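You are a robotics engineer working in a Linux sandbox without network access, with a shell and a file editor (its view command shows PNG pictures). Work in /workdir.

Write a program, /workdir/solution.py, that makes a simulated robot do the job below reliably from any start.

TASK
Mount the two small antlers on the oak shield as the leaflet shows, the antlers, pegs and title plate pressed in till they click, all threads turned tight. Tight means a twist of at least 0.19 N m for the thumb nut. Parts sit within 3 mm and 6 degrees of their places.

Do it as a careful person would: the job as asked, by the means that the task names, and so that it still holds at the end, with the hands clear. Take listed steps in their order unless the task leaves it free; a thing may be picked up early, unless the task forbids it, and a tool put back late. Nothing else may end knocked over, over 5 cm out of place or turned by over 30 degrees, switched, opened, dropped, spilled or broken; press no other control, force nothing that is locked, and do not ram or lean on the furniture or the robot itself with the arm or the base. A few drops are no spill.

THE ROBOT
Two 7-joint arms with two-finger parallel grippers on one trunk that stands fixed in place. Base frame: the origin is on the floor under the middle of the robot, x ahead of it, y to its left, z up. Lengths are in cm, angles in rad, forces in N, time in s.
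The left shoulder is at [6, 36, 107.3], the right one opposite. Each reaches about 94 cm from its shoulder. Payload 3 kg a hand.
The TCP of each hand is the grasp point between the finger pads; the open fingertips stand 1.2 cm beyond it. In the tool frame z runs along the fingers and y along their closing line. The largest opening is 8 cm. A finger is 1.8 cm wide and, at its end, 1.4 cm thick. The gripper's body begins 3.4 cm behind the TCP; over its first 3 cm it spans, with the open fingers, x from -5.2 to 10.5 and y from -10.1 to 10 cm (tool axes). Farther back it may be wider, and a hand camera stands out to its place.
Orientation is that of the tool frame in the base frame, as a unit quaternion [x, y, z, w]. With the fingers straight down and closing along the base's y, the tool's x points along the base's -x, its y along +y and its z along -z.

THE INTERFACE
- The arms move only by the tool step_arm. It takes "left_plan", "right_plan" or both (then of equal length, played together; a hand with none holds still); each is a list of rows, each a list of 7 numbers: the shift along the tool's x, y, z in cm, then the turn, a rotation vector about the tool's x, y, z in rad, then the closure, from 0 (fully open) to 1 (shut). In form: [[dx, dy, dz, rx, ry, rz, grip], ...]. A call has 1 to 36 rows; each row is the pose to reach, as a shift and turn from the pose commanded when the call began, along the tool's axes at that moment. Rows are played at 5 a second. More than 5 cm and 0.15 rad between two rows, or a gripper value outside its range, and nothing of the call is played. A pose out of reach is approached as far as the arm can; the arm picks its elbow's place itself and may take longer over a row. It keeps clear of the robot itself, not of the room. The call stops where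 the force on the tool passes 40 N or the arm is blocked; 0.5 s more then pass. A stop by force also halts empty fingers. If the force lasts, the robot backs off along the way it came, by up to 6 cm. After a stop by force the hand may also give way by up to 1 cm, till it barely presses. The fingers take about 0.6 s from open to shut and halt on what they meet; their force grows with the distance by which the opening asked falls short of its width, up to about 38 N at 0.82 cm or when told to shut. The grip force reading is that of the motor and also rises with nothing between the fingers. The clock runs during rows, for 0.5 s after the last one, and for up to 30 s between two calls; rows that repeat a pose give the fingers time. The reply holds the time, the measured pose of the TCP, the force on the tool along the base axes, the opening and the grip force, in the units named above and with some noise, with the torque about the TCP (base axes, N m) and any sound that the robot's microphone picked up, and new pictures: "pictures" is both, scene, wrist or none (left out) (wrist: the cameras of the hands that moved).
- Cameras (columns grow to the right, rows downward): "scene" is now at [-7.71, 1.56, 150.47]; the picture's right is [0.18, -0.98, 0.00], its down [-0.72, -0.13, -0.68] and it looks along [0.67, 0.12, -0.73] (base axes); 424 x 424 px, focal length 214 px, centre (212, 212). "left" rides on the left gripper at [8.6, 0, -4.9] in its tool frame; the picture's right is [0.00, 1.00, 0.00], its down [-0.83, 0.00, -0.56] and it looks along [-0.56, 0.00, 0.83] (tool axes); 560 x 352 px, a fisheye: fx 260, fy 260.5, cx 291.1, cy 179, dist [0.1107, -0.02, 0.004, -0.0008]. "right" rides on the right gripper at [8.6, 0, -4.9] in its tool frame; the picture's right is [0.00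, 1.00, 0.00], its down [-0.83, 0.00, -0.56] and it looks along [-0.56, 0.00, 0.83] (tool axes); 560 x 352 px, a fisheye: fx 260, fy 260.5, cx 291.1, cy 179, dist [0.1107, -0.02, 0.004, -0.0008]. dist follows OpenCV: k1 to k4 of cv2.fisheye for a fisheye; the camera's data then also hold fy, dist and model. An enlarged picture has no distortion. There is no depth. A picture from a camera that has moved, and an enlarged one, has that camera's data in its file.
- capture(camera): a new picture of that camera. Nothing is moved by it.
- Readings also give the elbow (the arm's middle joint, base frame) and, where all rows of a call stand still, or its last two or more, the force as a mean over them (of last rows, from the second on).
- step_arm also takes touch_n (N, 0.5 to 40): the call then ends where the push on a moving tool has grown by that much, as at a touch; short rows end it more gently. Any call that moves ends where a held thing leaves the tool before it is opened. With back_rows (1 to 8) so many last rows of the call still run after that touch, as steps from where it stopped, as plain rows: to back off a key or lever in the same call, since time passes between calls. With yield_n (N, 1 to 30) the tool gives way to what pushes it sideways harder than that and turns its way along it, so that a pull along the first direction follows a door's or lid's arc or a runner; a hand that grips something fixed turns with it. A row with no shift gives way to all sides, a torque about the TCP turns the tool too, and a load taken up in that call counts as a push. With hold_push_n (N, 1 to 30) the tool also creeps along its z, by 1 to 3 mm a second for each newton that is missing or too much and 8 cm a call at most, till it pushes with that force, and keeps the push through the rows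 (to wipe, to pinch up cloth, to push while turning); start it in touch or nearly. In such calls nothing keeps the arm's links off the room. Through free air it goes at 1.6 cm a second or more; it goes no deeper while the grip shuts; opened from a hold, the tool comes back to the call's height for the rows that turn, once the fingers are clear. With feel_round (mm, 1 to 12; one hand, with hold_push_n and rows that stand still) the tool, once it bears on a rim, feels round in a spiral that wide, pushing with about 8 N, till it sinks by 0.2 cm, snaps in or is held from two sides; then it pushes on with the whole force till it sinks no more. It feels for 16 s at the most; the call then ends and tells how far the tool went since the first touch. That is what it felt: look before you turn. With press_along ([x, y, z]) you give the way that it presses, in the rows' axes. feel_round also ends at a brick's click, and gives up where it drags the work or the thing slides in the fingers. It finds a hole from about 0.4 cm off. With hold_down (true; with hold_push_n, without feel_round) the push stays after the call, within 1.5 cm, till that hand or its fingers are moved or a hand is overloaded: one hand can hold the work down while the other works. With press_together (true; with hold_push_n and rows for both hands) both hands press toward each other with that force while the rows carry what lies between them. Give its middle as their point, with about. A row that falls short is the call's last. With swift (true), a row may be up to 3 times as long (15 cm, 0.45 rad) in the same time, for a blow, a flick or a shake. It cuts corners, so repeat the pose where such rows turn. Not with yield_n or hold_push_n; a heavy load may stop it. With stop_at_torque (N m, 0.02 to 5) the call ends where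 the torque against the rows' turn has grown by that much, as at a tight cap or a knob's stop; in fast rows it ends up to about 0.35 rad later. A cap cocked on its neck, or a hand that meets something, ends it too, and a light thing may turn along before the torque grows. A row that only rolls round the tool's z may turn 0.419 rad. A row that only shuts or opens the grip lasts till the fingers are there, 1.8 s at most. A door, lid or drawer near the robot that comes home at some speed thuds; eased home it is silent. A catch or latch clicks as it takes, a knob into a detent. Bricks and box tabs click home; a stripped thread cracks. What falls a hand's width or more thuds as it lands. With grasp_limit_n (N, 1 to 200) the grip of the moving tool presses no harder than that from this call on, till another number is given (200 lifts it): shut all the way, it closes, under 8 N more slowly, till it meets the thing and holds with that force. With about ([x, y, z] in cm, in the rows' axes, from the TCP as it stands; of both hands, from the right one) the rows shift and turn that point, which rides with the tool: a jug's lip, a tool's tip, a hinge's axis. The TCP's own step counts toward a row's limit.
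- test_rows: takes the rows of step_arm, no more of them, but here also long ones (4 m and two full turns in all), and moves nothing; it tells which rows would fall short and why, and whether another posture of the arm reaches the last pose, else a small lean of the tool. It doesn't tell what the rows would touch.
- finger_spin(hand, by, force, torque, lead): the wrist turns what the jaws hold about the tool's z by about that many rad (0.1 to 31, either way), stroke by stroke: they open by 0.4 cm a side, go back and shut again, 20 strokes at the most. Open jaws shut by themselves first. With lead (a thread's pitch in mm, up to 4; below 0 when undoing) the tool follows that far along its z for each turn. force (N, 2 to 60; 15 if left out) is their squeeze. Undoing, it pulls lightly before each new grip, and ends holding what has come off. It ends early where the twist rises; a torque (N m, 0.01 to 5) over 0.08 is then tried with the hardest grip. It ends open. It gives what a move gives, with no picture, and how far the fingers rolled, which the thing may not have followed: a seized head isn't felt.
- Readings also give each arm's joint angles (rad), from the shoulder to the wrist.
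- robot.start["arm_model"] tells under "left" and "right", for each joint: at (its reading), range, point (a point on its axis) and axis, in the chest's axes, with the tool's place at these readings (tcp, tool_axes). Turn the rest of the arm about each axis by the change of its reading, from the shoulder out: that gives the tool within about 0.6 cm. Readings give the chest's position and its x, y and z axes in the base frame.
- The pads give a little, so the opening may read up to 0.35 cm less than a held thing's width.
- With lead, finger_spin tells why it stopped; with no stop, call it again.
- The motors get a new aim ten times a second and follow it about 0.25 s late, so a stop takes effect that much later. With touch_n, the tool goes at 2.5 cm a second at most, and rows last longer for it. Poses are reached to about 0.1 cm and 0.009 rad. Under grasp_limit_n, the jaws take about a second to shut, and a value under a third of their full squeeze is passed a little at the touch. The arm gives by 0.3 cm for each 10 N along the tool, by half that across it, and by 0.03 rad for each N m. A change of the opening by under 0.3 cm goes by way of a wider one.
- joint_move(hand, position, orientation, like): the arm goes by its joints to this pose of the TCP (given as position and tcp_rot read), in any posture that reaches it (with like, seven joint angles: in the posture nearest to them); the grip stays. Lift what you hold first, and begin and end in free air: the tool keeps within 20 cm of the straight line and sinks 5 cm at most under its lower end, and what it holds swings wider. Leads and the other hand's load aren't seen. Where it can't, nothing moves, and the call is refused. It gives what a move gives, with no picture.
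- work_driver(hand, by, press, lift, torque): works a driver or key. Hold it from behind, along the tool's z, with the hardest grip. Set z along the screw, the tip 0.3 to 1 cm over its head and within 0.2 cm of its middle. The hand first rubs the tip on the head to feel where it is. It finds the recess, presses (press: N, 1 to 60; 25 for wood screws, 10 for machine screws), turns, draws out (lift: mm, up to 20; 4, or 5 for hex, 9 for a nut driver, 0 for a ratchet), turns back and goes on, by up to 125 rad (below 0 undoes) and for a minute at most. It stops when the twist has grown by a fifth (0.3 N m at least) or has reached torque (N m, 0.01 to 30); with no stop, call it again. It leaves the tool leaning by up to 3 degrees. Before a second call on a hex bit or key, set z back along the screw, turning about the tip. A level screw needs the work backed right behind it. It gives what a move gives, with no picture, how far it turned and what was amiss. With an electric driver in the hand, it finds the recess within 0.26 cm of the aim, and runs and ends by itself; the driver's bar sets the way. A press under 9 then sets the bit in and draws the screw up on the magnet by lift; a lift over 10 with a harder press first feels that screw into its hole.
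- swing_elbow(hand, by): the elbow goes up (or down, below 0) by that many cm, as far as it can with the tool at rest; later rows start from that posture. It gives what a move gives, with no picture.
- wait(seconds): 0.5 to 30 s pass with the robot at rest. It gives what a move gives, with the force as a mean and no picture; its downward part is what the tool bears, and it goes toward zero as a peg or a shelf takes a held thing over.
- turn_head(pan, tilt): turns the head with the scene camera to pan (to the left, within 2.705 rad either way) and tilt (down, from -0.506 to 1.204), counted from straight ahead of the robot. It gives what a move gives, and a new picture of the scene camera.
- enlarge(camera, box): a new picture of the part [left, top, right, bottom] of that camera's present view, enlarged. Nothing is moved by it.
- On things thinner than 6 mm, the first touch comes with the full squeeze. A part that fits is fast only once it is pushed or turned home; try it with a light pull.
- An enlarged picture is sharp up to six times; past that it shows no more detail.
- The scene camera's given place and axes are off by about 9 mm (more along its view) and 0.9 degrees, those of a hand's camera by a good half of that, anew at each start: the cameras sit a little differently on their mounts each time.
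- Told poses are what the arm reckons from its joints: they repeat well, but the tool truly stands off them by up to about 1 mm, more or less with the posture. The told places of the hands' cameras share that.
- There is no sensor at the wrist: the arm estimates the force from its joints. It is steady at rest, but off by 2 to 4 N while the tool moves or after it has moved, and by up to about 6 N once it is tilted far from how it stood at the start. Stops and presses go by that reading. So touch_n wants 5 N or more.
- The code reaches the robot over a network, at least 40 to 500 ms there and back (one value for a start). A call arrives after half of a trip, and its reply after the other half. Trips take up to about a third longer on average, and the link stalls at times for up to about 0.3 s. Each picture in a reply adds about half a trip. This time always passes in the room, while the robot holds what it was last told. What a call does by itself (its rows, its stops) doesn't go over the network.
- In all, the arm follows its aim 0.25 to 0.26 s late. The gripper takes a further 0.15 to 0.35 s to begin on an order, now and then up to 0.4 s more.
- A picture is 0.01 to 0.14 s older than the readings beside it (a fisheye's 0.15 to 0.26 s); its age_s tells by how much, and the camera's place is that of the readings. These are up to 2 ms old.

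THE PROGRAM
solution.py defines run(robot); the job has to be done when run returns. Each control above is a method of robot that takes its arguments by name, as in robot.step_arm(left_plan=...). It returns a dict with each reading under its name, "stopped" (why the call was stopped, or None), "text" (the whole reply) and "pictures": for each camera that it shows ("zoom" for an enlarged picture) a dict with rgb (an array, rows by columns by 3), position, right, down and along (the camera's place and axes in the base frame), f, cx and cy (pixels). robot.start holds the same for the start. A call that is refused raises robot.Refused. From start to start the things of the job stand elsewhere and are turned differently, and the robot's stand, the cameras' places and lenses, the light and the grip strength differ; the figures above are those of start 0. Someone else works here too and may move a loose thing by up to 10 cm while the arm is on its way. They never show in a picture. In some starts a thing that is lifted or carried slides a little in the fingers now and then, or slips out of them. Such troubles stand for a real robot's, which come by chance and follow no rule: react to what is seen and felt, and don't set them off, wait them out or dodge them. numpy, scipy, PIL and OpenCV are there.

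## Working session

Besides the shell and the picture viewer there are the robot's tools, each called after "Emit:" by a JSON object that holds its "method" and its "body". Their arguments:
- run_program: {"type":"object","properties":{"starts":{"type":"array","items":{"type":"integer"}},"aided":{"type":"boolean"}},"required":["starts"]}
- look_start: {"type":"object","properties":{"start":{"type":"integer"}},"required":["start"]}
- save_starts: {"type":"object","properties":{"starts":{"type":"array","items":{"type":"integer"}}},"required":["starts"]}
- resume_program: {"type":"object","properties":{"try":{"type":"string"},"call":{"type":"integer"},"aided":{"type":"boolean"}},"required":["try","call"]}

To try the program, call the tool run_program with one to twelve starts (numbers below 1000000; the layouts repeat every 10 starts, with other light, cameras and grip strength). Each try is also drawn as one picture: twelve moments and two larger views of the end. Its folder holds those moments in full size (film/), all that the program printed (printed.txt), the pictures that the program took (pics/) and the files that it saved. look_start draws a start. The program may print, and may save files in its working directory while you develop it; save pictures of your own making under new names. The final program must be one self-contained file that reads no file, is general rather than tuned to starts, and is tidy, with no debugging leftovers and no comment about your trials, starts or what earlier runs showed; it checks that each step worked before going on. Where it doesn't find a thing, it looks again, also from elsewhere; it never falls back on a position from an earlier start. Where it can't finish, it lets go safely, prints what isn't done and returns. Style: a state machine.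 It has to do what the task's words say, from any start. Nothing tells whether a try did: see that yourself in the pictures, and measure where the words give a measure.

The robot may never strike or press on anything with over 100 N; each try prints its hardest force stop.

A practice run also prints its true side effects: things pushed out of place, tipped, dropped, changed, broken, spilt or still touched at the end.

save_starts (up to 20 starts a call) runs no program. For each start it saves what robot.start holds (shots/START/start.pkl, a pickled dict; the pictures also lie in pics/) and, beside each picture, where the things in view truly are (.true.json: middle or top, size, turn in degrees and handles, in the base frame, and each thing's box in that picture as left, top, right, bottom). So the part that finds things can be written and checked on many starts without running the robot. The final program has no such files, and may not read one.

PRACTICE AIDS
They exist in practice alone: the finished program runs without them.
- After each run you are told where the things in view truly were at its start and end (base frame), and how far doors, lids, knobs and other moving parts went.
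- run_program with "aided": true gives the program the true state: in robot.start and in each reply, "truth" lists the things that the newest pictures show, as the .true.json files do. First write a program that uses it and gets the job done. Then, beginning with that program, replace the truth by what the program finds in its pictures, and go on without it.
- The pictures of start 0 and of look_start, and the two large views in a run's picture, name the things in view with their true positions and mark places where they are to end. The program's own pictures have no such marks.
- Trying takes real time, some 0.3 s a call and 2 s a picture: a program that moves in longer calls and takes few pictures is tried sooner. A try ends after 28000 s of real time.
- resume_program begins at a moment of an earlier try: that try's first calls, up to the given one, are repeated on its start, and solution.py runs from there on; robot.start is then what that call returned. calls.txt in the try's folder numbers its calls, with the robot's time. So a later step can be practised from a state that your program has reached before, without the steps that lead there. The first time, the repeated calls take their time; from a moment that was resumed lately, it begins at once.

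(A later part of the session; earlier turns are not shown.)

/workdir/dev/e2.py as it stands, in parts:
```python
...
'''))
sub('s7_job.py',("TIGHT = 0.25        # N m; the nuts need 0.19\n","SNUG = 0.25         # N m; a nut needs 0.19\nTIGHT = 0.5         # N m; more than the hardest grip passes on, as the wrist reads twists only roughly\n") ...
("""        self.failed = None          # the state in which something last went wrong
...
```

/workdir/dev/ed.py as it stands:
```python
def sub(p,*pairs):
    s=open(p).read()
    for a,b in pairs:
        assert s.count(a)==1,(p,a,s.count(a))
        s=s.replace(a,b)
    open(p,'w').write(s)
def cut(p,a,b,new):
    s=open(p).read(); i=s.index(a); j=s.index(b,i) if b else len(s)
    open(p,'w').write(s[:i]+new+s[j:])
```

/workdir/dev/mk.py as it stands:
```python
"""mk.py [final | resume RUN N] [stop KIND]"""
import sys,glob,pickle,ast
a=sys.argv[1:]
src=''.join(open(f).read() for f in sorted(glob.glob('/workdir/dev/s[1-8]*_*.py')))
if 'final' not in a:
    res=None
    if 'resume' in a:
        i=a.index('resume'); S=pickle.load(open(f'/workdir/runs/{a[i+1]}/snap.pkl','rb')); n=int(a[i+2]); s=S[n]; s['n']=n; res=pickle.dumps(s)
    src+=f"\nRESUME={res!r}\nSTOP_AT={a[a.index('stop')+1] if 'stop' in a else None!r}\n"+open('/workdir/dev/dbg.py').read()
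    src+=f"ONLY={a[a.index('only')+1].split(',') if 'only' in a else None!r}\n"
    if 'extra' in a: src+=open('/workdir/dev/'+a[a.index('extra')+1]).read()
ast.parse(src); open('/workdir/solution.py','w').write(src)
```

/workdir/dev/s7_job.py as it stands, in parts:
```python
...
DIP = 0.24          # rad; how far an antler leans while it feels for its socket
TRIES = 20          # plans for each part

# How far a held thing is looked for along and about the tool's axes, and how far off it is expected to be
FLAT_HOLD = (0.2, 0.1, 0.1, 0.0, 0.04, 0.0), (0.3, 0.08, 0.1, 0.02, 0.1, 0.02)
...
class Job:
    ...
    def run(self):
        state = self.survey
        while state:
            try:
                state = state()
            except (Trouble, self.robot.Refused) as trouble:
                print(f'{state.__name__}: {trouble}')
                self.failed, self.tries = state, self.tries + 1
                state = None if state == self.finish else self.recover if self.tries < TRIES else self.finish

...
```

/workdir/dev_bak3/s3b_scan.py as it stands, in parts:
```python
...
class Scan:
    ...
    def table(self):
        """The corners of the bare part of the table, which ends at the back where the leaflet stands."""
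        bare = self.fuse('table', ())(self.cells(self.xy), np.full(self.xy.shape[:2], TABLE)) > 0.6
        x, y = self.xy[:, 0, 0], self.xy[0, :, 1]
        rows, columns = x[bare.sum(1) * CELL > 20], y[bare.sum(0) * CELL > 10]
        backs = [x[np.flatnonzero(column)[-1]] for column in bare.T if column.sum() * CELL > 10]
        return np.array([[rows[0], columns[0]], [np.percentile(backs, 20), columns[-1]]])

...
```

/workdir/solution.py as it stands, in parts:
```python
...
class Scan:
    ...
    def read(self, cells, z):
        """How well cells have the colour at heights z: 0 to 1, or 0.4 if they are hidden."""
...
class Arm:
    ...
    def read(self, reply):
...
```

```bash
cd /workdir/dev; cat s1_base.py; sed -n 1,40p s2_shapes.py; sed -n 1,108p s2b_kit.py; sed -n 156,200p s2b_kit.py
```

```text
import re
from contextlib import suppress
from functools import cached_property, lru_cache
from itertools import chain, islice, product

import numpy as np
import cv2
from numpy.linalg import norm
from scipy.interpolate import CubicSpline
from scipy.ndimage import distance_transform_edt, maximum_filter
from scipy.optimize import least_squares
from scipy.spatial import ConvexHull
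from scipy.spatial.transform import Rotation

# ---------------------------------------------------------------- geometry

UP = np.array([0.0, 0.0, 1.0])
DOWN = np.diag([-1.0, 1.0, -1.0])


def unit(v):
    v = np.asarray(v, float)
    return v / np.maximum(norm(v, axis=-1, keepdims=True), 1e-12)


def rot(x=0.0, y=0.0, z=0.0):
    return cv2.Rodrigues(np.array([x, y, z], float))[0]


def rotvec(R):
    return Rotation.from_matrix(R).as_rotvec()


def frame(p=(0, 0, 0), R=np.eye(3)):
    T = np.eye(4)
    T[:3, :3], T[:3, 3] = R, p
    return T


def flat(x, y, z, yaw=0.0):
    return frame((x, y, z), rot(z=yaw))


def twist(v):
    return frame(v[:3], rot(*v[3:]))


def inv(T):
    return frame(-T[:3, :3].T @ T[:3, 3], T[:3, :3].T)


def apply(T, P):
    return np.asarray(P, float) @ T[:3, :3].T + T[:3, 3]


def shifted(T, d):
    return frame(T[:3, 3] + np.asarray(d, float), T[:3, :3])


def backed(hand, by):
    return hand @ flat(0, 0, -by)


def yaw_of(T):
    return float(np.arctan2(T[1, 0], T[0, 0]))


def tilt_of(T):
    return float(np.arccos(np.clip(T[2, 2], -1, 1)))


def lying(T, z):
    """The pose T made level at the height z."""
    return flat(T[0, 3], T[1, 3], z, yaw_of(T))


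def wrap(a):
    return (a + np.pi) % (2 * np.pi) - np.pi


def swing(a, b):
    """The smallest rotation that takes direction a to direction b."""
    axis = np.cross(a, b)
    return rot(*(unit(axis) * np.arctan2(norm(axis), np.dot(a, b))))


def gap(A, B):
    """Distance and angle between two poses."""
    return norm(A[:3, 3] - B[:3, 3]), norm(rotvec(A[:3, :3].T @ B[:3, :3]))


# ---------------------------------------------------------------- shapes

def circle(r, x=0.0, y=0.0, n=32):
    a = np.arange(n) * 2 * np.pi / n
    return np.c_[x + r * np.cos(a), y + r * np.sin(a)]


def oblong(a, b, r=0.0, x=0.0, y=0.0):
    """Outline of a rectangle with half sides a and b and corners of radius r."""
    points = []
    for k, (sx, sy) in enumerate([(1, 1), (-1, 1), (-1, -1), (1, -1)]):
        for t in (np.linspace(0, 1, 7) if r else [0.5]):
            angle = (k + t) * np.pi / 2
            points.append((x + sx * (a - r) + r * np.cos(angle), y + sy * (b - r) + r * np.sin(angle)))
    return np.array(points)


def along(outline, step, least=20):
    """Evenly spread points on a closed outline, and the directions there."""
    a = np.asarray(outline, float)
    d = np.roll(a, -1, 0) - a
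    length = norm(d, axis=1)
    ends = np.cumsum(length)
    n = max(least, int(ends[-1] / step))
    s = (np.arange(n) + 0.5) * ends[-1] / n
    k = np.searchsorted(ends, s)
    return a[k] + d[k] * (1 - (ends[k] - s) / length[k])[:, None], unit(d[k])


def grid(low, high, step):
    return np.stack(np.meshgrid(*[np.arange(a, b, step) for a, b in zip(low, high)], indexing='ij'), -1)


def spread(rows, n):
    """At most n of the rows, evenly taken."""
    return rows if len(rows) <= n else rows[(np.arange(n) * 0.618034 % 1 * len(rows)).astype(int)]


def level(points, z):
# ---------------------------------------------------------------- the kit, in cm

TABLE = 74.0
FACE = 2.0
STUDS = [(-6.2, 6.3), (6.2, 6.3)]
STUD_TOP = 7.0
THREAD = 0.6        # how far a nut has to be screwed down
PEG_HOLES = [(-6.2, -3.7), (6.2, -3.7), (0.0, -7.2)]
PLATE_HOLES = [(-2.8, 0.0), (2.8, 0.0)]
BOSSES = [(-2.25, 0.0), (2.25, 0.0)]
SHIELD_HALF = [(0, -11.7), (4.1, -10.3), (7.5, -8.0), (9.9, -4.8), (11.15, -1.0), (11.45, 4.0),
               (11.45, 10.2), (9.5, 12.0), (4.0, 12.9), (0, 13.2)]
PEG_PROFILE = [(0.0, 0.48), (1.2, 0.48), (1.21, 0.9), (1.8, 0.9), (2.25, 0.63), (4.1, 0.66),
               (4.6, 1.2), (5.4, 1.2), (5.65, 0.95), (5.8, 0.4)]
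BEAM = [(0.03, 0.03, 1.0, 1.22), (0.18, 0.26, 1.88, 1.11), (0.92, 1.05, 3.36, 1.04), (2.65, 2.59, 4.79, 0.97),
        (4.99, 4.78, 5.73, 0.92), (7.22, 8.51, 6.6, 0.72), (6.87, 12.02, 7.78, 0.4), (6.14, 13.52, 8.54, 0.17)]
TINE = [(4.29, 6.57, 6.31, 0.62), (3.57, 8.26, 6.68, 0.46), (2.67, 10.12, 6.93, 0.2)]
BROW = [(0.93, 2.76, 4.43, 0.52), (0.53, 3.96, 4.75, 0.37), (0.09, 5.1, 4.89, 0.19)]
TENON = (0.48, 1.85)
LETTERING = np.array([[' .:+#'.index(shade) for shade in row] for row in (     # on the plate, in cells of 1 by 1.5 mm
    '  .......  ...    ..   ....                              ',
    ' .++:::+#+:#++++:++::::+#+:. .+++#::++..:.:+:...:++::.   ',
    ' .##:..+#::##+#+:+#+:..:#:.   +#+#+:#+....+#:   .###+.   ',
    ' .##:..+#::####+.::++:.:#:    +#:+#:##:...+#:   .####+.  ',
    ' .++...:+::++:++:::::..:+:.  .:+:++.:++::..::::.:++::+:  ',
    '                  ..                                     ')], np.float32)

GRAIN = np.array([      # how the walnut's streaks at the block's +x end differ from those at its -x end, every 2 mm
    0.54, -0.5, 0.4, 0.79, -0.55, -1.34, -0.56, 0.36, 0.11, 0.21, 0.03, -0.06, 0.48, 0.39, 0.71, 0.06, -1.15, 0.08])


def make_shield():
    s = Shape('oak')
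    outline = np.array(SHIELD_HALF + [(-x, y) for x, y in SHIELD_HALF[-2:0:-1]])
    s.rim(outline, FACE, step=0.4)
    s.rim(outline, 0.0, -1, 0.3, 0.8)
    for x, y in PEG_HOLES:
        s.hole(circle(0.52, x, y), FACE)
    for x, y in PLATE_HOLES:
        s.hole(circle(0.26, x, y), FACE, 0.6)
    s.prism(outline, 0, FACE, 1.0)
    for x, y in STUDS:
        s.lathe([(FACE + 0.2, 0.3), (STUD_TOP - 0.1, 0.3)], x, y, 0.7, 0.2)
        s.prism(circle(0.3, x, y, 8), FACE, STUD_TOP)
    return s


def make_sheet(colour, a, b, r, thick, windows=()):
    s = Shape(colour, 2)
    outline = oblong(a, b, r)
    s.rim(outline, thick)
    s.rim(outline, 0.0, -1, 0.4, 0.5)
    for x, _ in STUDS:
        s.hole(circle(0.355, x), thick, 2.0, 0.08)
    for x, _ in windows:
        s.hole(circle(1.13, x), thick, 1.0, 0.2)
        s.openings.append((x, 0, 1.13))
    s.prism(outline, 0, thick)
    return s


def make_block():
    s = Shape('walnut', 2)
    outline = oblong(8.08, 2.48, 1.65)
    s.rim(outline, 2.36, 1, (0.6, 0.25))
    s.rim(outline, 0.15, -1, (0.9, 0.3), 0.5)
    for x, _ in STUDS:
        s.hole(circle(0.35, x), 2.4, 2.0, 0.08)
        s.hole(circle(0.35, x), 0.0, 2.0, 0.08, -1)
    for x, _ in BOSSES:
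        s.hole(oblong(0.52, 0.52, 0, x), 3.55, 2.0, 0.12)
        s.prism(circle(1.05, x), 2.4, 3.55)
    s.prism(outline, 0, 2.4)
    s.ups += [(0, 1, 0), (0, -1, 0), -UP]
    s.exact = True
    return s


def make_ring(colour, outer, inner, thick):
    s = Shape(colour, 0)
    s.rim(circle(outer, n=64), thick, step=0.12)
    s.rim(circle(outer, n=64), 0.0, -1, 0.25, 0.15)
    s.hole(circle(inner, n=48), thick, step=0.1)
    s.hole(circle(inner, n=48), 0.0, step=0.1, face=-1)
    s.prism(circle(outer), 0, thick)
    s.openings.append((0, 0, inner))
    return s


def make_nut():
    s = Shape('brass', 0)
    s.rim(circle(1.17, n=64), 1.6, 1, (1.0, 0.4), 0.12)
    s.rim(circle(1.2, n=64), 0.62, -1, (0.9, 0.6), 0.15)
    s.hole(circle(0.3), 1.6, 1.5, 0.07)
    s.lathe([(0.65, 1.21), (1.5, 1.21)], weight=0.6)
    s.lathe([(0.05, 0.68), (0.55, 0.68)], step=0.08)
    s.rim(circle(0.68), 0.0, -1, step=0.1)
    s.hole(circle(0.3), 0.0, 1.5, 0.07, -1)
    s.prism(circle(1.22), 0.6, 1.6)
    s.prism(circle(0.7), 0, 0.6)
    s.ups += [(0.77, 0, 0.64), (1, 0, 0), -UP]
    s.exact = True
    return s


def make_plate():
    s = Shape('gilt', 2)
    s.rim(oblong(3.59, 1.19), 1.7, 1, (1.0, 0.2), 0.12)


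def make_board():
    s = Shape('pine')
    outline = oblong(12.5, 5.5, 0.4)
    s.rim(outline, 1.6, step=0.4)
    s.rim(outline, 0.0, -1, 0.3, 0.8)
    for x, r in ((-9.5, 0.57), (-4.0, 0.57), (1.5, 0.57), (5.0, 0.33), (10.6, 0.33)):
        s.hole(circle(r, x, 3.0), 1.6)
    s.prism(outline, 0, 1.6)
    s.prism(oblong(12.0, 0.7, 0, 0, -2.8), 1.6, 2.3)
    return s


def make_tray():
    s = Shape('pine', 2)
    s.rim(oblong(10.0, 7.5), 0.4, step=0.4)
    s.prism(oblong(10.0, 7.5), 0, 0.4)
    for x in (-4.5, 4.5):
        s.rim(oblong(0.4, 7.5, 0, x), 1.6, 1, 0.5)
        s.prism(oblong(0.4, 7.5, 0, x), 0.4, 1.6)
    return s


SHAPES = {
    'shield': make_shield(), 'board': make_board(), 'tray': make_tray(),
    'pad': make_sheet('felt', 9.3, 3.0, 2.05, 0.5), 'cover': make_sheet('oak', 8.1, 2.5, 1.65, 0.4, BOSSES),
    'block': make_block(), 'washer': make_ring('steel', 1.25, 0.335, 0.4),
    'collar': make_ring('brass', 1.74, 1.11, 0.6), 'nut': make_nut(), 'plate': make_plate(), 'peg': make_peg(),
    'forked antler': make_antler(-1, [TINE], 1.5), 'three-point antler': make_antler(1, [TINE, BROW], 1.3),
}
```

```bash
cd /workdir/dev; cat s3_vision.py s3b_scan.py
```

```text
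# ---------------------------------------------------------------- pictures

MOUNT = frame((8.59, 0.0, -4.86), rot(y=-0.5974) @ rot(z=np.pi / 2))
TINTS = np.array([[1, 0, -1], [-0.5, 1, -0.5], [1 / 3, 1 / 3, 1 / 3]], np.float32)
BRASS = [((1.55, 0.37, -0.1), (0.25, 0.07, 0.5)), ((2.15, 0.54, -0.7), (0.3, 0.09, 0.4)),
         ((1.3, 0.3, 0.8), (0.2, 0.06, 0.3))]
COLOURS = {     # shades, as warmth, greenness and lightness against those of the table: their middle and their spread
    'table': [((0.0, 0.0, -0.1), (0.08, 0.04, 0.4))],
    'oak': [((1.17, 0.08, 0.0), (0.16, 0.05, 0.4))],
    'felt': [((0.18, 0.32, -0.4), (0.12, 0.07, 0.35))],
    'walnut': [((0.82, -0.03, -0.55), (0.23, 0.045, 0.35))],
    'steel': [((0.36, -0.01, 0.35), (0.1, 0.04, 0.3)), ((0.23, -0.02, 1.0), (0.08, 0.04, 0.3))],
    'brass': BRASS,
    'gilt': BRASS + [((1.17, 0.23, 0.15), (0.22, 0.06, 0.4))],
    'bone': [((0.52, 0.03, 0.25), (0.13, 0.035, 0.3)), ((0.72, 0.05, -0.2), (0.1, 0.03, 0.3))],
    'pine': [((0.73, 0.02, 0.15), (0.1, 0.035, 0.35))],
}
OPPONENT = np.array([[0.33, 0.33, 0.33], [0.7, 0.0, -0.7], [-0.6, 1.2, -0.6]], np.float32)


def make_finger():
    """The finger on the tool's +y side, with its pad at y = 0."""
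    s = Shape()
    for half, section in ((0.9, ((0.0, -0.6), (0.0, 1.2), (1.3, 1.2), (1.4, -0.6))),
                          (1.05, ((0.6, -0.6), (1.4, -0.6), (1.3, -2.0), (2.6, -2.0), (1.1, -3.5), (2.6, -3.5)))):
        s.pieces.append(np.array([(x, y, z) for x in np.linspace(-half, half, 3) for y, z in section]))
    return s


def make_seams():
    """Where the dark pads meet the pale fingers of the open hand."""
    s = Shape()
    for side in (1, -1):
        s.line((0.87, side * 4.937, -0.62), (0.87, side * 4.937, 0.45), UP, UP, n=8)
        s.line((0.65, side * 4.71, -0.82), (-0.65, side * 4.71, -0.82), UP, UP, n=8)
    return s.edges


FINGER, SEAMS = make_finger(), make_seams()


def fingers(tool, width):
    return [(FINGER, tool @ flat(0, 0, 0, turn) @ flat(0, width / 2, 0)) for turn in (0, np.pi)]


class Camera:
    """What is learnt about a hand's camera."""

    def __init__(self):
        self.fix = np.eye(4)        # how it sits on its mount
        self.rise = 0.0             # how much higher its hand stands than the arm tells
        self.table = None           # the table's colour as it sees it


class View:
    """One picture of a hand's camera."""

    def __init__(self, picture, camera, width, load=()):
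        self.camera, self.width, self.rgb = camera, width, picture['rgb']
        self.load = load            # (shape, pose in the tool's frame) of what the hand holds
        axes = np.array([picture['right'], picture['down'], picture['along']], float).T
        self.told = frame(picture['position'], Rotation.from_matrix(axes).as_matrix())
        self.f = np.array([picture['f'], picture.get('fy', picture['f'])])
        self.centre = np.array([picture['cx'], picture['cy']]) - 0.5
        self.dist = picture.get('dist')
        self.size = np.array(self.rgb.shape[1::-1])
        self.feat = cv2.GaussianBlur(self.rgb.astype(np.float32) @ OPPONENT.T, (0, 0), 0.8)
        grain = self.feat - cv2.GaussianBlur(self.feat, (0, 0), 2.0)
        self.noise = float(np.median(norm(grain, axis=2)))
        self.cache = {}

    @property
    def pose(self):
        return shifted(self.told, self.camera.rise * UP) @ self.camera.fix

    @property
    def tool(self):
        return shifted(self.told, self.camera.rise * UP) @ inv(MOUNT)

    def project(self, points, pose=None):
        return lens(apply(inv(self.pose if pose is None else pose), points), self.f, self.centre, self.dist)

    def scale(self, point):
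        """Pixels for each cm at this point."""
        return self.f[0] / norm(point - self.pose[:3, 3])

    def faces(self, T):
        """Whether it looks well enough onto the top of a thing at T."""
        return unit(self.pose[:3, 3] - T[:3, 3]) @ T[:3, 2] > 0.55

    def within(self, uv, margin=3):
        return (uv > margin).all(-1) & (uv < self.size - 1 - margin).all(-1)

    def pick(self, image, uv):
        q = np.clip(np.rint(uv), 0, self.size - 1).astype(int)
        return image[q[..., 1], q[..., 0]]

    def hand(self):
        return fingers(self.tool, self.width) + [(shape, self.tool @ T) for shape, T in self.load]

    def shows(self, points, covers=(), margin=0.1):
        """Which points lie in the picture, behind neither the hand nor the (shape, pose) pairs in covers."""
        shown = self.within(self.project(points), 5)
        for shape, T in self.hand() + list(covers):
            shown[shown] = ~shape.hides(T, points[shown], self.pose[:3, 3], margin)
        return shown

    def skyline(self, covers):
        """For each pixel, the height at which its ray meets the hand or the covers at the earliest."""
        sky = np.zeros(self.size[::-1], np.float32)
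        pieces = [apply(T, corners) for shape, T in self.hand() + list(covers) for corners, _ in shape.hulls]
        for points in sorted(pieces, key=lambda points: points[:, 2].max()):
            own = apply(inv(self.pose), points)
            own = own[own[:, 2] > 0.3]
            if len(own) > 2:
                uv = np.clip(lens(own, self.f, self.centre, self.dist), -3000, 3000)
                cv2.fillConvexPoly(sky, cv2.convexHull(np.rint(uv).astype(np.int32)), float(points[:, 2].max()))
        return cv2.dilate(sky, np.ones((3, 3)))

    @cached_property
    def tint(self):
        return np.log(cv2.GaussianBlur(self.rgb.astype(np.float32), (0, 0), 1.0) + 4) @ TINTS.T

    def likeness(self, colour):
        """How well each pixel has this colour, from 0 to 1."""
        off = np.min([(((self.tint - self.camera.table - middle) / width) ** 2).sum(2)
                      for middle, width in np.array(COLOURS[colour], np.float32)], 0)
        return 1 / (1 + (off / 5) ** 3)

    def slopes(self, blur):
        """Products of the colour gradients, relative to the brightness, at this blur."""
        blur = round(2 ** (round(2 * np.log2(max(blur, 0.7))) / 2), 2)
        if blur not in self.cache:
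            smooth = cv2.GaussianBlur(self.feat, (0, 0), blur)
            gain = np.hypot(blur, 1.2) * 2.5 / (smooth[..., :1] + 8)
            gy, gx = (g * gain for g in np.gradient(smooth, axis=(0, 1)))
            self.cache[blur] = np.stack([(gx * gx).sum(2), (gx * gy).sum(2), (gy * gy).sum(2)], -1)
        return self.cache[blur]

    def find_edges(self, uv, normal, reach):
        """How far along each normal the nearest strong edge lies, and how much to trust it."""
        s = np.arange(-np.ceil(reach) - 1.5, np.ceil(reach) + 1.6, 0.5)
        tangent = normal[:, ::-1] * [1, -1]
        profile = 0
        for side in (-1.5, 0.0, 1.5):
            q = ((uv + side * tangent)[:, None] + s[None, :, None] * normal[:, None]).astype(np.float32)
            profile = profile + cv2.remap(self.feat, q[..., 0], q[..., 1], cv2.INTER_LINEAR,
                                          borderMode=cv2.BORDER_REPLICATE) / 3
        slope = norm(profile[:, 4:] - profile[:, :-4], axis=2)
        s = s[2:-2]
        peak = (slope[:, 1:-1] >= slope[:, :-2]) & (slope[:, 1:-1] > slope[:, 2:])
        k = 1 + np.argmax(slope[:, 1:-1] * peak * np.exp(-(s[1:-1] / reach) ** 2), 1)
        i = np.arange(len(uv))
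        a, b, c = slope[i, k - 1], slope[i, k], slope[i, k + 1]
        offset = s[k] + 0.25 * np.clip((a - c) / np.minimum(a - 2 * b + c, -1e-6), -1, 1)
        floor = 2.0 * self.noise + 0.02 * profile[..., 0].mean(1)
        return offset, np.clip(b / floor - 0.8, 0, 1) * peak[i, k - 1]


def lens(v, f, centre, dist):
    """Pixels of points given in a camera's own frame."""
    if dist is None:
        return v[..., :2] / np.maximum(v[..., 2:], 1e-3) * f + centre
    r = np.maximum(norm(v[..., :2], axis=-1, keepdims=True), 1e-9)
    a = np.minimum(np.arctan2(r, v[..., 2:]), 1.6)
    a2 = a * a
    return v[..., :2] / r * a * (1 + a2 * (dist[0] + a2 * (dist[1] + a2 * (dist[2] + a2 * dist[3])))) * f + centre


class Sight:
    """The edges that one view shows of a shape, which sits at offset on a thing that stands at T."""

    def __init__(self, view, shape, T, covers, offset=np.eye(4)):
        self.view, self.shape, self.offset = view, shape, offset
        own, _, weights = shape.contour(apply(inv(T @ offset), view.pose[:3, 3]))
        self.shown = view.shows(apply(T @ offset, own), covers)
        self.share = (weights * self.shown).sum() / max(weights.sum(), 1e-9)

    def place(self, T, pivot):
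        """Works out the edges' pixels and normals, and how they move with a twist about pivot."""
        view, T = self.view, T @ self.offset
        own, tangents, weights = self.shape.contour(apply(inv(T), view.pose[:3, 3]))
        points = apply(T, own)
        uv = view.project(points)
        self.keep = keep = (weights > 0) & self.shown & view.within(uv)
        points, self.own, self.uv, self.weight = points[keep], own[keep], uv[keep], weights[keep]
        moves = [tangents[keep] @ T[:3, :3].T] + [np.tile(a, (len(points), 1)) for a in pivot[:3, :3].T]
        moves += [np.cross(a, points - pivot[:3, 3]) for a in pivot[:3, :3].T]
        motion = np.moveaxis(view.project(points + 1e-3 * np.array(moves)) - self.uv, 0, -1) * 1e3
        self.normal, self.motion = unit(motion[..., 0])[:, ::-1] * [1, -1], motion[..., 1:]
        return len(points)


def moved(T, pivot, x):
    return pivot @ twist(x) @ inv(pivot) @ T


def search(sights, T, pivot, span, step):
    """The pose on a grid of twists about pivot whose edges lie best on those of the pictures."""
    arm = np.abs(apply(inv(pivot) @ T, sights[0].shape.body)).max(0)
    lever = np.r_[1, 1, 1, np.hypot(arm[1], arm[2]), np.hypot(arm[0], arm[2]), np.hypot(arm[0], arm[1])]
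    while np.prod(2 * np.ceil(span * lever / step) + 1) > 6000:
        step *= 1.15
    grid = np.stack(np.meshgrid(*[np.linspace(-s, s, 2 * int(np.ceil(s * k / step)) + 1)
                                  for s, k in zip(span, lever)]), -1).reshape(-1, 6)
    score, total = np.zeros(len(grid)), 1e-9
    for sight in sights:
        some = slice(None, None, 1 + sight.place(T, pivot) // 220)
        view, n, w = sight.view, sight.normal[some], sight.weight[some]
        uv = sight.uv[some] + np.moveaxis(sight.motion[some] @ grid.T, -1, 0)
        j = view.pick(view.slopes(0.45 * step * view.scale(T[:3, 3])), uv)
        strength = np.sqrt(np.maximum((j * np.c_[n[:, 0] ** 2, 2 * n[:, 0] * n[:, 1], n[:, 1] ** 2]).sum(2), 0))
        score += (strength / (strength + 0.2)) @ w
        total += w.sum()
    score = score / total - 0.01 * ((grid / np.maximum(span, 1e-9)) ** 2).sum(1)
    return moved(T, pivot, grid[np.argmax(score)]), step


class Fit:
    """A pose, the share of the visible edges that agree with it, and the share that is visible."""

    def __init__(self, pose, sights):
        self.pose, self.sights = pose, sights
        agree = sum((s.weight * s.trust)[np.abs(s.miss) < max(1.5, 0.035 * s.view.scale(pose[:3, 3]))].sum()
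                    for s in sights)
        self.match = agree / max(sum(s.weight.sum() for s in sights), 1e-9)
        self.seen = max((s.share for s in sights), default=0.0)


def refine(sights, T, pivot, sigma, prior, reach):
    """Least squares on the edges; sigma is how far each part of the twist from prior is trusted."""
    sigma = np.maximum(np.asarray(sigma, float), 1e-4)
    change = inv(pivot) @ T @ inv(prior) @ pivot
    x = np.r_[change[:3, 3], rotvec(change[:3, :3])]
    for shrink in (1.0, 1.0, 0.7, 0.5, 0.35, 0.25, 0.2, 0.2):
        sights = [s for s in sights if s.place(T, pivot)]
        rows = [np.zeros((0, 9))]
        for s in sights:
            pixels = max(2.5, shrink * reach * s.view.scale(T[:3, 3]))
            s.miss, s.trust = s.view.find_edges(s.uv, s.normal, pixels)
            rows.append(np.c_[np.einsum('na,nak->nk', s.normal, s.motion), s.miss, s.weight * s.trust,
                              np.full(len(s.uv), pixels)])
        rows = np.vstack(rows)
        A, b, weight, dx = rows[:, :6], rows[:, 6], rows[:, 7], np.zeros(6)
        for k in range(5):
            w = 0.1 * weight / (1 + ((b - A @ dx) / (rows[:, 8] * (0.6 if k < 2 else 0.3))) ** 2)
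            dx = np.linalg.solve((A.T * w) @ A + np.diag(sigma ** -2), (A.T * w) @ b - x / sigma ** 2)
        x += dx
        T = moved(prior, pivot, x)
    return Fit(T, sights)


def fit(shape, T, views, span, sigma, pivot=None, covers=(), step=0.2, riders=()):
    """Finds a shape's pose near T: on a grid of twists about pivot within span first, then finely.

    riders are (shape, offset) pairs that move with it, and whose edges count as its own.
    """
    members = [(shape, np.eye(4)), *riders]

    def sighted(pose):
        hiding = [(own, pose @ offset) for own, offset in members]
        sights = [Sight(view, own, pose, [*covers, *hiding[:k], *hiding[k + 1:]], offset)
                  for view in views for k, (own, offset) in enumerate(members)]
        return [sight for sight in sights if sight.share > 0.04]

    prior, span = T, np.array(span, float)
    pivot = frame(apply(T, shape.middle)) if pivot is None else pivot
    sights = sighted(T)
    while span.any() and sights:
        T, used = search(sights, T, pivot, span, step)
        span, sights = span * 0.35 * (used > 1.4 * step), sighted(T)
    return refine(sights, T, pivot, sigma, prior, step)


def calibrate(camera, sights, T, close_up):
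    """Corrects the camera by sights of a flat thing at about T, and if close_up by the fingers; gives its pose."""
    seams = []
    for view in (s.view for s in sights if close_up and s.view.width > 7.9):
        uv, ahead = (view.project(apply(view.tool, SEAMS[:, :3] + step * SEAMS[:, 3:6])) for step in (0, 1e-3))
        normal = unit(ahead - uv)[:, ::-1] * [1, -1]
        seams.append((view, uv, normal, *view.find_edges(uv, normal, 6.0)))

    def misses(x):
        rows = [x[:6] / [1, 1, 1, 0.02, 0.02, 0.02], x[6:7] / 0.1]
        for s in sights:
            pose = shifted(s.view.told, x[6] * UP) @ twist(x[:6])
            uv = s.view.project(apply(T @ flat(x[7], x[8], 0, x[9]), s.own), pose)
            rows.append(0.5 * (((uv - s.uv) * s.normal).sum(1) - s.miss) * np.sqrt(s.weight * s.trust))
        for view, uv, normal, miss, trust in seams:
            now = view.project(SEAMS[:, :3], MOUNT @ twist(x[:6]))
            rows.append(0.4 * (((now - uv) * normal).sum(1) - miss) * np.sqrt(trust))
        return np.concatenate(rows)

    x = least_squares(misses, np.zeros(10), loss='soft_l1', f_scale=0.5, x_scale='jac').x
    camera.fix, camera.rise = twist(x[:6]), x[6]
    return T @ flat(x[7], x[8], 0, x[9])


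def lettering(view, T):
    """How well the lettering reads if the plate stands at T, and if it stands half a turn round."""
    cells = level(grid((-0.744, -3.14), (0.75, 3.15), 0.0125)[::-1, :, ::-1], 1.7)
    uv = view.project(apply(T, cells)).astype(np.float32).reshape(120, -1, 2)
    face = -cv2.resize(cv2.remap(view.feat[..., 0], uv, None, cv2.INTER_LINEAR), (63, 10), interpolation=cv2.INTER_AREA)
    return [float(cv2.matchTemplate(face, np.ascontiguousarray(text), cv2.TM_CCOEFF_NORMED).max())
            for text in (LETTERING, LETTERING[::-1, ::-1])]


def read_lettering(view, T):
    right, wrong = lettering(view, T)
    return 3.0 * (right - wrong) * min(1.0, view.scale(T[:3, 3]) / 12)


def read_grain(view, T):
    """How much better the streaks at its ends agree if the block stands at T than if it stands half a turn round."""
    cells = grid((-1.775, 4.2), (1.8, 7.3), 0.05)[..., ::-1]
    cells = level(cells[np.abs(cells[..., 0] - STUDS[1][0]) > 0.57], 2.4)
    scores, t = [], np.arange(len(GRAIN))
    for points in (apply(T, cells), apply(T, cells * [-1, -1, 1])):
        if not view.shows(spread(points, 40)).all():
            return 0.0
        rgb = cv2.remap(view.rgb, view.project(points).astype(np.float32)[:, None], None, cv2.INTER_LINEAR)
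        profile = np.log(np.maximum((rgb @ [1, 0, -0.8]).reshape(len(t), -1).mean(1), 1))
        profile -= np.polyval(np.polyfit(t, profile, 2), t)
        scores.append(GRAIN @ profile / np.hypot(norm(profile), 0.03))
    return (scores[0] - scores[1]) * np.clip((view.scale(T[:3, 3]) - 6.5) / 3, 0, 1)


READERS = {'plate': read_lettering, 'block': read_grain}    # the antlers catch in the block only one way round


# ---------------------------------------------------------------- finding things

AREA = np.array([[48.0, -36.0], [108.0, 80.0]])     # the corners of the place where things are looked for
CEILING = 12.0      # nothing lies higher over the table


def learn_table(camera, views):
    """The table's colour is that of the bluer part of what the views show at the table's height."""
    points = level(grid(*AREA, 1.0), TABLE)
    tints = np.vstack([view.pick(view.tint, view.project(points[view.shows(points)])) for view in views])
    blue = np.median(tints[tints[:, 0] < np.percentile(tints[:, 0], 40)], 0)
    camera.table = np.median(tints[norm(tints[:, :2] - blue[:2], axis=1) < 0.12], 0)


def relief(covers, xy, margin=0.0):
    """The height of the highest of the (shape, pose) pairs, or of the table, over places xy."""
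    return np.max([np.full(len(xy), TABLE)] + [shape.heights(T, xy, margin)[1] for shape, T in covers], 0)


class Scan:
    """Views laid over a grid of cells above the table, in which a shape shows by its colour."""

    def __init__(self, views, box, shape, covers=(), cell=0.4):
        self.views, self.box, self.shape, self.covers, self.cell = views, box, shape, covers, cell
        self.xy = grid(*box, cell)
        self.images = [(view.likeness(shape.colour), view.skyline(covers)) for view in views]
        self.layers = np.full((int(CEILING / cell), self.xy[..., 0].size), np.nan, np.float32)

    def cells(self, xy):
        q = np.clip(np.rint((xy - self.box[0]) / self.cell), 0, np.array(self.xy.shape[:2]) - 1).astype(int)
        return q[..., 0] * self.xy.shape[1] + q[..., 1]

    def read(self, cells, z):
        """How well cells have the colour at heights z: 0 to 1, or 0.4 if they are hidden."""
        index = np.clip(np.rint((z - TABLE) / self.cell), 0, len(self.layers) - 1).astype(int)
        for k in np.flatnonzero(np.bincount(index.ravel(), minlength=len(self.layers)) * np.isnan(self.layers[:, 0])):
            total, count, height = 0.004, 0.01, TABLE + self.cell * k
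            for view, (like, sky) in zip(self.views, self.images):
                uv = view.project(level(self.xy, height))
                shown = view.within(uv, 6) & (view.pick(sky, uv) < height + 0.01)
                total, count = total + view.pick(like, uv) * shown, count + shown
            self.layers[k] = total / count
        return self.layers[index, cells]

    def guesses(self, up, count, lifts=(0.0,)):
        """The likeliest poses with its direction up on top, on the table or on the covers, or by lifts higher."""
        shape, ground = self.shape, relief(self.covers, self.xy.reshape(-1, 2))
        stride = 1 + int(shape.radius / 7)
        places = self.xy[::stride, ::stride].reshape(-1, 2)
        rest = shape.resting(up)
        inner, outer = shape.stencil(rest)
        anchor = inner[np.argmin(norm(inner[:, :2] - inner[:, :2].mean(0), axis=1))].copy()
        rest = shifted(rest, [-anchor[0], -anchor[1], 0])
        inner[:, :2] -= anchor[:2]
        outer[:, :2] -= anchor[:2]
        turns = shape.turns if abs(rest[2, 2]) > 0.999 else 1
        n = int(2 * np.pi * norm(inner[:, :2], axis=1).max() / (0.8 * stride) / turns) + 1 if turns else 1
        at = self.cells(places)
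        likely = np.max([self.read(at, ground[at] + anchor[2] + h) for h in (0, 0.8, 1.6, 2.4)], 0)
        centres, found, best = spread(places[likely > 0.42], 5000), [], []
        for yaw in np.arange(n) * 2 * np.pi / n / max(turns, 1) if len(centres) else ():
            R = rot(z=yaw)[:2, :2]
            on, off = (self.cells(centres[:, None] + points[:, :2] @ R.T) for points in (inner, outer))
            base = np.maximum(np.sort(ground[on] - inner[:, 3], axis=1)[:, -3:][:, :1], TABLE)
            for z in (base + lift for lift in lifts):
                score = self.read(on, z + inner[:, 2]).mean(1) - self.read(off, z + outer[:, 2]).mean(1)
                found += [(score[i], centres[i], z[i, 0], yaw) for i in np.argsort(-score)[:60]]
        for score, centre, z, yaw in sorted(found, key=lambda guess: -guess[0])[:300]:
            T = flat(*centre, z, yaw) @ rest
            if score > 0.1 and len(best) < count and all(shape.apart(T, other) > 1.8 for _, other in best):
                best.append((score, T))
        return best

    def agreement(self, poses):
        """How well the colour fills the shape and leaves off round it, for each of the poses."""
        on, off = (points @ poses[:, :3, :3].transpose(0, 2, 1) + poses[:, None, :3, 3] for points in self.shape.probes)
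        inside, outside = (self.read(self.cells(points[..., :2]), points[..., 2]).mean(1) for points in (on, off))
        return inside - 0.6 * outside - 0.3 * np.maximum(TABLE - on[..., 2].min(1), 0)

    def climb(self, starts, count):
        """The poses that agree best, of those near the starts and those turned in any way at the first of them."""
        shape, random = self.shape, np.random.default_rng(0)
        centred = np.array(starts) @ frame(shape.middle)
        poses = np.vstack([np.repeat(centred, 20, 0), np.repeat(centred[:1], 200, 0)])
        poses[-200:, :3, :3] = Rotation.from_quat(random.normal(size=(200, 4))).as_matrix()
        best, found = np.full(len(poses), -np.inf), []
        for step in np.r_[0, np.geomspace(0.5, 0.08, 45)]:
            shift, turn = step * random.normal(size=(2, len(poses), 3)) * (random.random((2, len(poses), 1)) < 0.7)
            tried = poses.copy()
            tried[:, :3, :3] = Rotation.from_rotvec(turn / shape.radius ** 0.5).as_matrix() @ poses[:, :3, :3]
            tried[:, :3, 3] += shift
            score = self.agreement(tried @ frame(-shape.middle))
            poses[score > best], best = tried[score > best], np.maximum(score, best)
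        for T in poses[np.argsort(-best)[:100]] @ frame(-shape.middle):
            if len(found) < count and all(shape.apart(T, other) > 0.9 for other in found):
                found.append(T)
        return found


def find_table(views):
    """The corners of the bare part of the table, which ends at the back where the leaflet stands."""
    scan = Scan(views, AREA, Shape('table'))
    bare = scan.read(scan.cells(scan.xy), np.full(scan.xy.shape[:2], TABLE)) > 0.6
    x, y = scan.xy[:, 0, 0], scan.xy[0, :, 1]
    rows, columns = x[bare.sum(1) * scan.cell > 20], y[bare.sum(0) * scan.cell > 10]
    backs = [x[np.flatnonzero(column)[-1]] for column in bare.T if column.sum() * scan.cell > 10]
    return np.array([[rows[0], columns[0]], [np.percentile(backs, 20), columns[-1]]])
```

```bash
cd /workdir/dev; python3 - <<'E'
from ed import *
s=open('s1_base.py').read()
open('s1_base.py','w').write('''"""Mounts two antlers on an oak shield, with all the parts that the leaflet shows and in its order.

Things are found with the hands' cameras, by their colour and by fitting the edges of their known shapes.
Grasps are planned over a height map of the table. A part that cannot go straight to its place is set down or
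handed over for a better grasp. Each part is watched in the hand, and checked in its place before the next is taken.
Poses are 4 x 4 matrices in the base frame, lengths are in cm.
"""
'''+s)
sub('s7_job.py',("except (Trouble, self.robot.Refused) as trouble:","except (*SETBACKS, self.robot.Refused) as trouble:"),
("TRIES = 20          # plans for each part\n","TRIES = 20          # plans for each part\nSETBACKS = Trouble, IndexError, ValueError      # the last two arise where pictures show too little to reckon with\n"))
E
cd ..; python3 dev/mk.py final; python3 dev/lint.py; awk 'length>120' solution.py; head -12 solution.py; grep -n "print(" solution.py; cp -r dev dev_bak8; cp solution.py final_v1.py
```

```text
undefined set()
"""Mounts two antlers on an oak shield, with all the parts that the leaflet shows and in its order.

Things are found with the hands' cameras, by their colour and by fitting the edges of their known shapes.
Grasps are planned over a height map of the table. A part that cannot go straight to its place is set down or
handed over for a better grasp. Each part is watched in the hand, and checked in its place before the next is taken.
Poses are 4 x 4 matrices in the base frame, lengths are in cm.
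"""
import re
from contextlib import suppress
from functools import cached_property, lru_cache
from itertools import chain, islice, product

1967:                print(f'{state.__name__}: {trouble}')
2002:                print(f'the {thing.kind} is nowhere to be seen')
2526:        print('not mounted: ' + ', '.join(left) if left else 'all parts are mounted')
```

Emit:
{"method": "run_program", "body": {"starts": [80,81,82,83,84]}}

```text
start 80: the program ran to its end; ended at 1394 s after 508 calls; force stops 0; side effects: none; picture: runs/052_start80/film.png
truly, at the start (base frame, cm): oak shield middle [70.1, 26.6, 77.5], turned 88.0 degrees; backing pad middle [61.8, 58.7, 75.8], turned -95.0 degrees; walnut block middle [78.9, 53.0, 75.7], turned -88.0 degrees; leather cover middle [70.7, 57.9, 75.8], turned -95.0 degrees; thick washer middle [64.1, 8.4, 76.5], turned -179.0 degrees; thick washer middle [64.2, 2.6, 76.5], turned -179.0 degrees; brass collar middle [64.3, -4.1, 76.6], turned -179.0 degrees; brass collar middle [64.4, -10.9, 76.6], turned -179.0 degrees; thumb nut middle [86.4, 33.6, 74.8], turned 99.0 degrees; thumb nut middle [89.4, 14.2, 74.8], turned -11.0 degrees; forked antler middle [91.3, 53.3, 74.9], turned -172.0 degrees; three-point antler middle [87.3, -5.3, 74.8], turned -8.0 degrees; title plate middle [58.5, -7.2, 74.8], turned -83.0 degrees; hanging peg middle [79.0, 8.7, 76.9], turned -63.0 degrees; hanging peg middle [56.9, 9.5, 76.9], turned -14.0 degrees; hanging peg middle [76.8, -10.3, 76.9], turned -6.0 degrees
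truly, at the end (base frame, cm): oak shield middle [68.4, 27.4, 77.5], turned 81.0 degrees; backing pad middle [62.9, 28.1, 76.2], turned -98.0 degrees; walnut block middle [63.0, 28.2, 78.2], turned 81.0 degrees; leather cover middle [63.0, 28.3, 79.1], turned -98.0 degrees; thick washer middle [63.8, 34.3, 79.5], turned 174.0 degrees; thick washer middle [62.0, 22.2, 79.5], turned -179.0 degrees; brass collar middle [62.6, 25.9, 79.6], turned -167.0 degrees; brass collar middle [63.3, 30.5, 79.6], turned 174.0 degrees; thumb nut middle [62.0, 22.1, 80.5], turned 173.0 degrees; thumb nut middle [63.9, 34.3, 80.5], turned -146.0 degrees; forked antler middle [56.1, 23.6, 83.3], turned 82.0 degrees; three-point antler middle [57.7, 34.7, 83.3], turned 80.0 degrees; title plate middle [69.2, 27.2, 75.7], turned 81.0 degrees; hanging peg middle [73.8, 32.8, 77.6], turned -54.0 degrees; hanging peg middle [71.8, 20.6, 77.7], turned -2.0 degrees; hanging peg middle [76.3, 26.1, 77.6], turned -87.0 degrees
push_home: the three-point antler does not click
all parts are mounted

start 81: the program ran to its end; ended at 1198 s after 470 calls; force stops 0; side effects: none; picture: runs/052_start81/film.png
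truly, at the start (base frame, cm): oak shield middle [81.3, 17.2, 77.5], turned -87.0 degrees; backing pad middle [61.1, 41.3, 75.8], turned -87.0 degrees; walnut block middle [78.4, 42.3, 75.7], turned -86.0 degrees; leather cover middle [70.0, 41.7, 75.8], turned -87.0 degrees; thick washer middle [63.1, -2.5, 76.5], turned 180.0 degrees; thick washer middle [63.1, -8.3, 76.5], turned 180.0 degrees; brass collar middle [63.1, -15.0, 76.6], turned 180.0 degrees; brass collar middle [63.1, -21.8, 76.6], turned 180.0 degrees; thumb nut middle [64.0, 24.1, 74.8], turned 166.0 degrees; thumb nut middle [82.3, -2.3, 74.8], turned 9.0 degrees; forked antler middle [91.3, 43.3, 74.9], turned -172.0 degrees; three-point antler middle [87.3, -15.3, 74.8], turned -8.0 degrees; title plate middle [74.4, -21.2, 75.0], turned 26.0 degrees; hanging peg middle [58.1, 1.2, 76.9], turned -157.0 degrees; hanging peg middle [69.6, -27.2, 76.9], turned -122.0 degrees; hanging peg middle [74.4, -1.8, 76.9], turned 162.0 degrees
truly, at the end (base frame, cm): oak shield middle [75.2, 19.5, 77.5], turned -108.0 degrees; backing pad middle [80.5, 17.7, 76.2], turned -108.0 degrees; walnut block middle [80.5, 17.7, 78.2], turned -109.0 degrees; leather cover middle [80.5, 17.7, 79.1], turned -108.0 degrees; thick washer middle [78.5, 11.9, 79.5], turned -174.0 degrees; thick washer middle [82.4, 23.7, 79.5], turned 177.0 degrees; brass collar middle [81.2, 19.9, 79.6], turned -165.0 degrees; brass collar middle [79.8, 15.7, 79.6], turned -180.0 degrees; thumb nut middle [82.4, 23.7, 80.5], turned 143.0 degrees; thumb nut middle [78.5, 11.9, 80.5], turned -33.0 degrees; forked antler middle [88.1, 21.2, 83.3], turned -106.0 degrees; three-point antler middle [84.7, 10.5, 83.3], turned -108.0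 degrees; title plate middle [74.5, 19.8, 75.7], turned -108.0 degrees; hanging peg middle [72.9, 26.8, 77.6], turned -142.0 degrees; hanging peg middle [67.7, 22.1, 77.6], turned -122.0 degrees; hanging peg middle [69.0, 15.0, 77.6], turned 177.0 degrees
all parts are mounted

start 82: the program ran to its end; ended at 1170 s after 472 calls; force stops 0; side effects: none; picture: runs/052_start82/film.png
truly, at the start (base frame, cm): oak shield middle [71.6, 24.2, 77.5], turned -85.0 degrees; backing pad middle [62.4, 57.0, 75.8], turned -94.0 degrees; walnut block middle [79.4, 61.0, 75.7], turned 90.0 degrees; leather cover middle [71.4, 56.5, 75.8], turned -94.0 degrees; thick washer middle [62.7, 5.4, 76.5], turned -179.0 degrees; thick washer middle [62.7, -0.4, 76.5], turned -179.0 degrees; brass collar middle [62.8, -7.1, 76.6], turned -179.0 degrees; brass collar middle [62.9, -13.9, 76.6], turned -179.0 degrees; thumb nut middle [54.8, 28.0, 74.8], turned -35.0 degrees; thumb nut middle [56.3, 6.1, 74.8], turned -26.0 degrees; forked antler middle [91.3, 53.3, 74.9], turned -172.0 degrees; three-point antler middle [87.3, -5.3, 74.8], turned -8.0 degrees; title plate middle [74.0, -12.3, 74.8], turned 111.0 degrees; hanging peg middle [56.3, -2.8, 76.9], turned -50.0 degrees; hanging peg middle [90.2, 9.6, 76.9], turned 150.0 degrees; hanging peg middle [74.7, 3.2, 76.9], turned 133.0 degrees
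truly, at the end (base frame, cm): oak shield middle [71.9, 24.4, 77.5], turned -86.0 degrees; backing pad middle [77.4, 24.7, 76.2], turned -86.0 degrees; walnut block middle [77.4, 24.8, 78.2], turned -85.0 degrees; leather cover middle [77.4, 24.8, 79.1], turned -85.0 degrees; thick washer middle [76.9, 31.0, 79.5], turned -158.0 degrees; thick washer middle [77.8, 18.7, 79.5], turned -151.0 degrees; brass collar middle [77.6, 22.6, 79.6], turned -165.0 degrees; brass collar middle [77.2, 27.1, 79.6], turned -135.0 degrees; thumb nut middle [76.9, 31.0, 80.5], turned -83.0 degrees; thumb nut middle [77.8, 18.6, 80.5], turned -78.0 degrees; forked antler middle [83.2, 30.7, 83.3], turned -85.0 degrees; three-point antler middle [84.1, 19.7, 83.3], turned -86.0 degrees; title plate middle [71.1, 24.3, 75.7], turned -86.0 degrees; hanging peg middle [67.9, 17.8, 77.6], turned -19.0 degrees; hanging peg middle [63.9, 23.8, 77.6], turned -165.0 degrees; hanging peg middle [66.9, 30.2, 77.6], turned 162.0 degrees
all parts are mounted

start 83: the program ran to its end; ended at 2248 s after 790 calls; force stops 2, the hardest at 40 N; side effects: none; picture: runs/052_start83/film.png
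truly, at the start (base frame, cm): oak shield middle [71.6, 29.3, 77.5], turned -92.0 degrees; backing pad middle [60.1, 55.2, 75.8], turned -81.0 degrees; walnut block middle [78.2, 61.0, 75.7], turned 86.0 degrees; leather cover middle [69.0, 56.6, 75.8], turned -81.0 degrees; thick washer middle [63.2, 7.9, 76.5], turned 177.0 degrees; thick washer middle [63.0, 2.1, 76.5], turned 177.0 degrees; brass collar middle [62.7, -4.6, 76.6], turned 177.0 degrees; brass collar middle [62.3, -11.3, 76.6], turned 177.0 degrees; thumb nut middle [75.9, -5.6, 74.8], turned -81.0 degrees; thumb nut middle [56.0, -7.3, 74.8], turned 151.0 degrees; forked antler middle [91.3, 53.3, 74.9], turned -172.0 degrees; three-point antler middle [87.3, -5.3, 74.8], turned -8.0 degrees; title plate middle [90.2, 13.7, 74.8], turned -47.0 degrees; hanging peg middle [62.9, 13.7, 76.9], turned -108.0 degrees; hanging peg middle [55.4, 23.3, 76.9], turned 119.0 degrees; hanging peg middle [76.4, 13.9, 76.9], turned 106.0 degrees
truly, at the end (base frame, cm): oak shield middle [71.6, 29.7, 77.5], turned -93.0 degrees; backing pad middle [77.1, 29.4, 76.2], turned -93.0 degrees; walnut block middle [77.1, 29.4, 78.2], turned -93.0 degrees; leather cover middle [77.2, 29.5, 79.1], turned -92.0 degrees; thick washer middle [76.8, 23.3, 79.5], turned -174.0 degrees; thick washer middle [77.4, 35.7, 79.5], turned -158.0 degrees; brass collar middle [77.2, 31.7, 79.6], turned -167.0 degrees; brass collar middle [76.9, 27.2, 79.6], turned 139.0 degrees; thumb nut middle [76.8, 23.2, 80.5], turned -117.0 degrees; thumb nut middle [77.4, 35.6, 80.5], turned 93.0 degrees; forked antler middle [83.6, 34.6, 83.3], turned -93.0 degrees; three-point antler middle [83.1, 23.5, 83.3], turned -93.0 degrees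; title plate middle [70.8, 29.7, 75.7], turned -93.0 degrees; hanging peg middle [63.7, 30.0, 77.6], turned -93.0 degrees; hanging peg middle [67.4, 36.1, 77.6], turned 133.0 degrees; hanging peg middle [66.9, 23.7, 77.6], turned 106.0 degrees
screw: the nut does not come tight
screw: the nut does not come tight
screw: the nut does not come tight
screw: the nut does not come tight
insert: stopped in row 14 (left hand): the held thing left the tool; the commanded pose is now the measured one
insert: stopped in row 8 (left hand): the held thing left the tool; the commanded pose is now the measured one
set_down: stopped in row 8 (right hand): the held thing left the tool; the commanded pose is now the measured one
all parts are mounted

start 84: the program ran to its end; ended at 1142 s after 414 calls; force stops 0; side effects: none; picture: runs/052_start84/film.png
truly, at the start (base frame, cm): oak shield middle [75.2, 22.7, 77.5], turned 173.0 degrees; backing pad middle [58.6, 48.5, 75.8], turned -90.0 degrees; walnut block middle [76.7, 48.4, 75.7], turned -99.0 degrees; leather cover middle [67.6, 48.5, 75.8], turned -90.0 degrees; thick washer middle [63.5, 3.2, 76.5], turned 179.0 degrees; thick washer middle [63.4, -2.6, 76.5], turned 179.0 degrees; brass collar middle [63.2, -9.3, 76.6], turned 179.0 degrees; brass collar middle [63.1, -16.1, 76.6], turned 179.0 degrees; thumb nut middle [93.3, 24.7, 74.8], turned -96.0 degrees; thumb nut middle [76.3, -11.5, 74.8], turned -134.0 degrees; forked antler middle [91.3, 48.3, 74.9], turned -172.0 degrees; three-point antler middle [87.3, -10.3, 74.8], turned -8.0 degrees; title plate middle [68.9, -14.7, 75.6], turned -91.0 degrees; hanging peg middle [92.8, 12.1, 76.9], turned -25.0 degrees; hanging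 peg middle [55.4, -4.8, 76.9], turned 154.0 degrees; hanging peg middle [61.4, -22.8, 76.9], turned -119.0 degrees
truly, at the end (base frame, cm): oak shield middle [74.8, 22.4, 77.5], turned 171.0 degrees; backing pad middle [74.0, 17.0, 76.2], turned -9.0 degrees; walnut block middle [73.9, 17.0, 78.2], turned 171.0 degrees; leather cover middle [73.9, 17.0, 79.1], turned 171.0 degrees; thick washer middle [80.0, 16.1, 79.5], turned -158.0 degrees; thick washer middle [67.8, 18.0, 79.5], turned -114.0 degrees; brass collar middle [76.1, 16.7, 79.6], turned -151.0 degrees; brass collar middle [71.7, 17.4, 79.6], turned 179.0 degrees; thumb nut middle [67.8, 18.0, 80.5], turned -34.0 degrees; thumb nut middle [80.0, 16.0, 80.5], turned -74.0 degrees; forked antler middle [78.4, 10.0, 83.3], turned 171.0 degrees; three-point antler middle [67.4, 11.8, 83.3], turned 169.0 degrees; title plate middle [74.9, 23.2, 75.7], turned 171.0 degrees; hanging peg middle [76.1, 30.3, 77.6], turned -115.0 degrees; hanging peg middle [81.7, 25.9, 77.6], turned -176.0 degrees; hanging peg middle [69.5, 27.9, 77.7], turned -89.0 degrees
all parts are mounted
```

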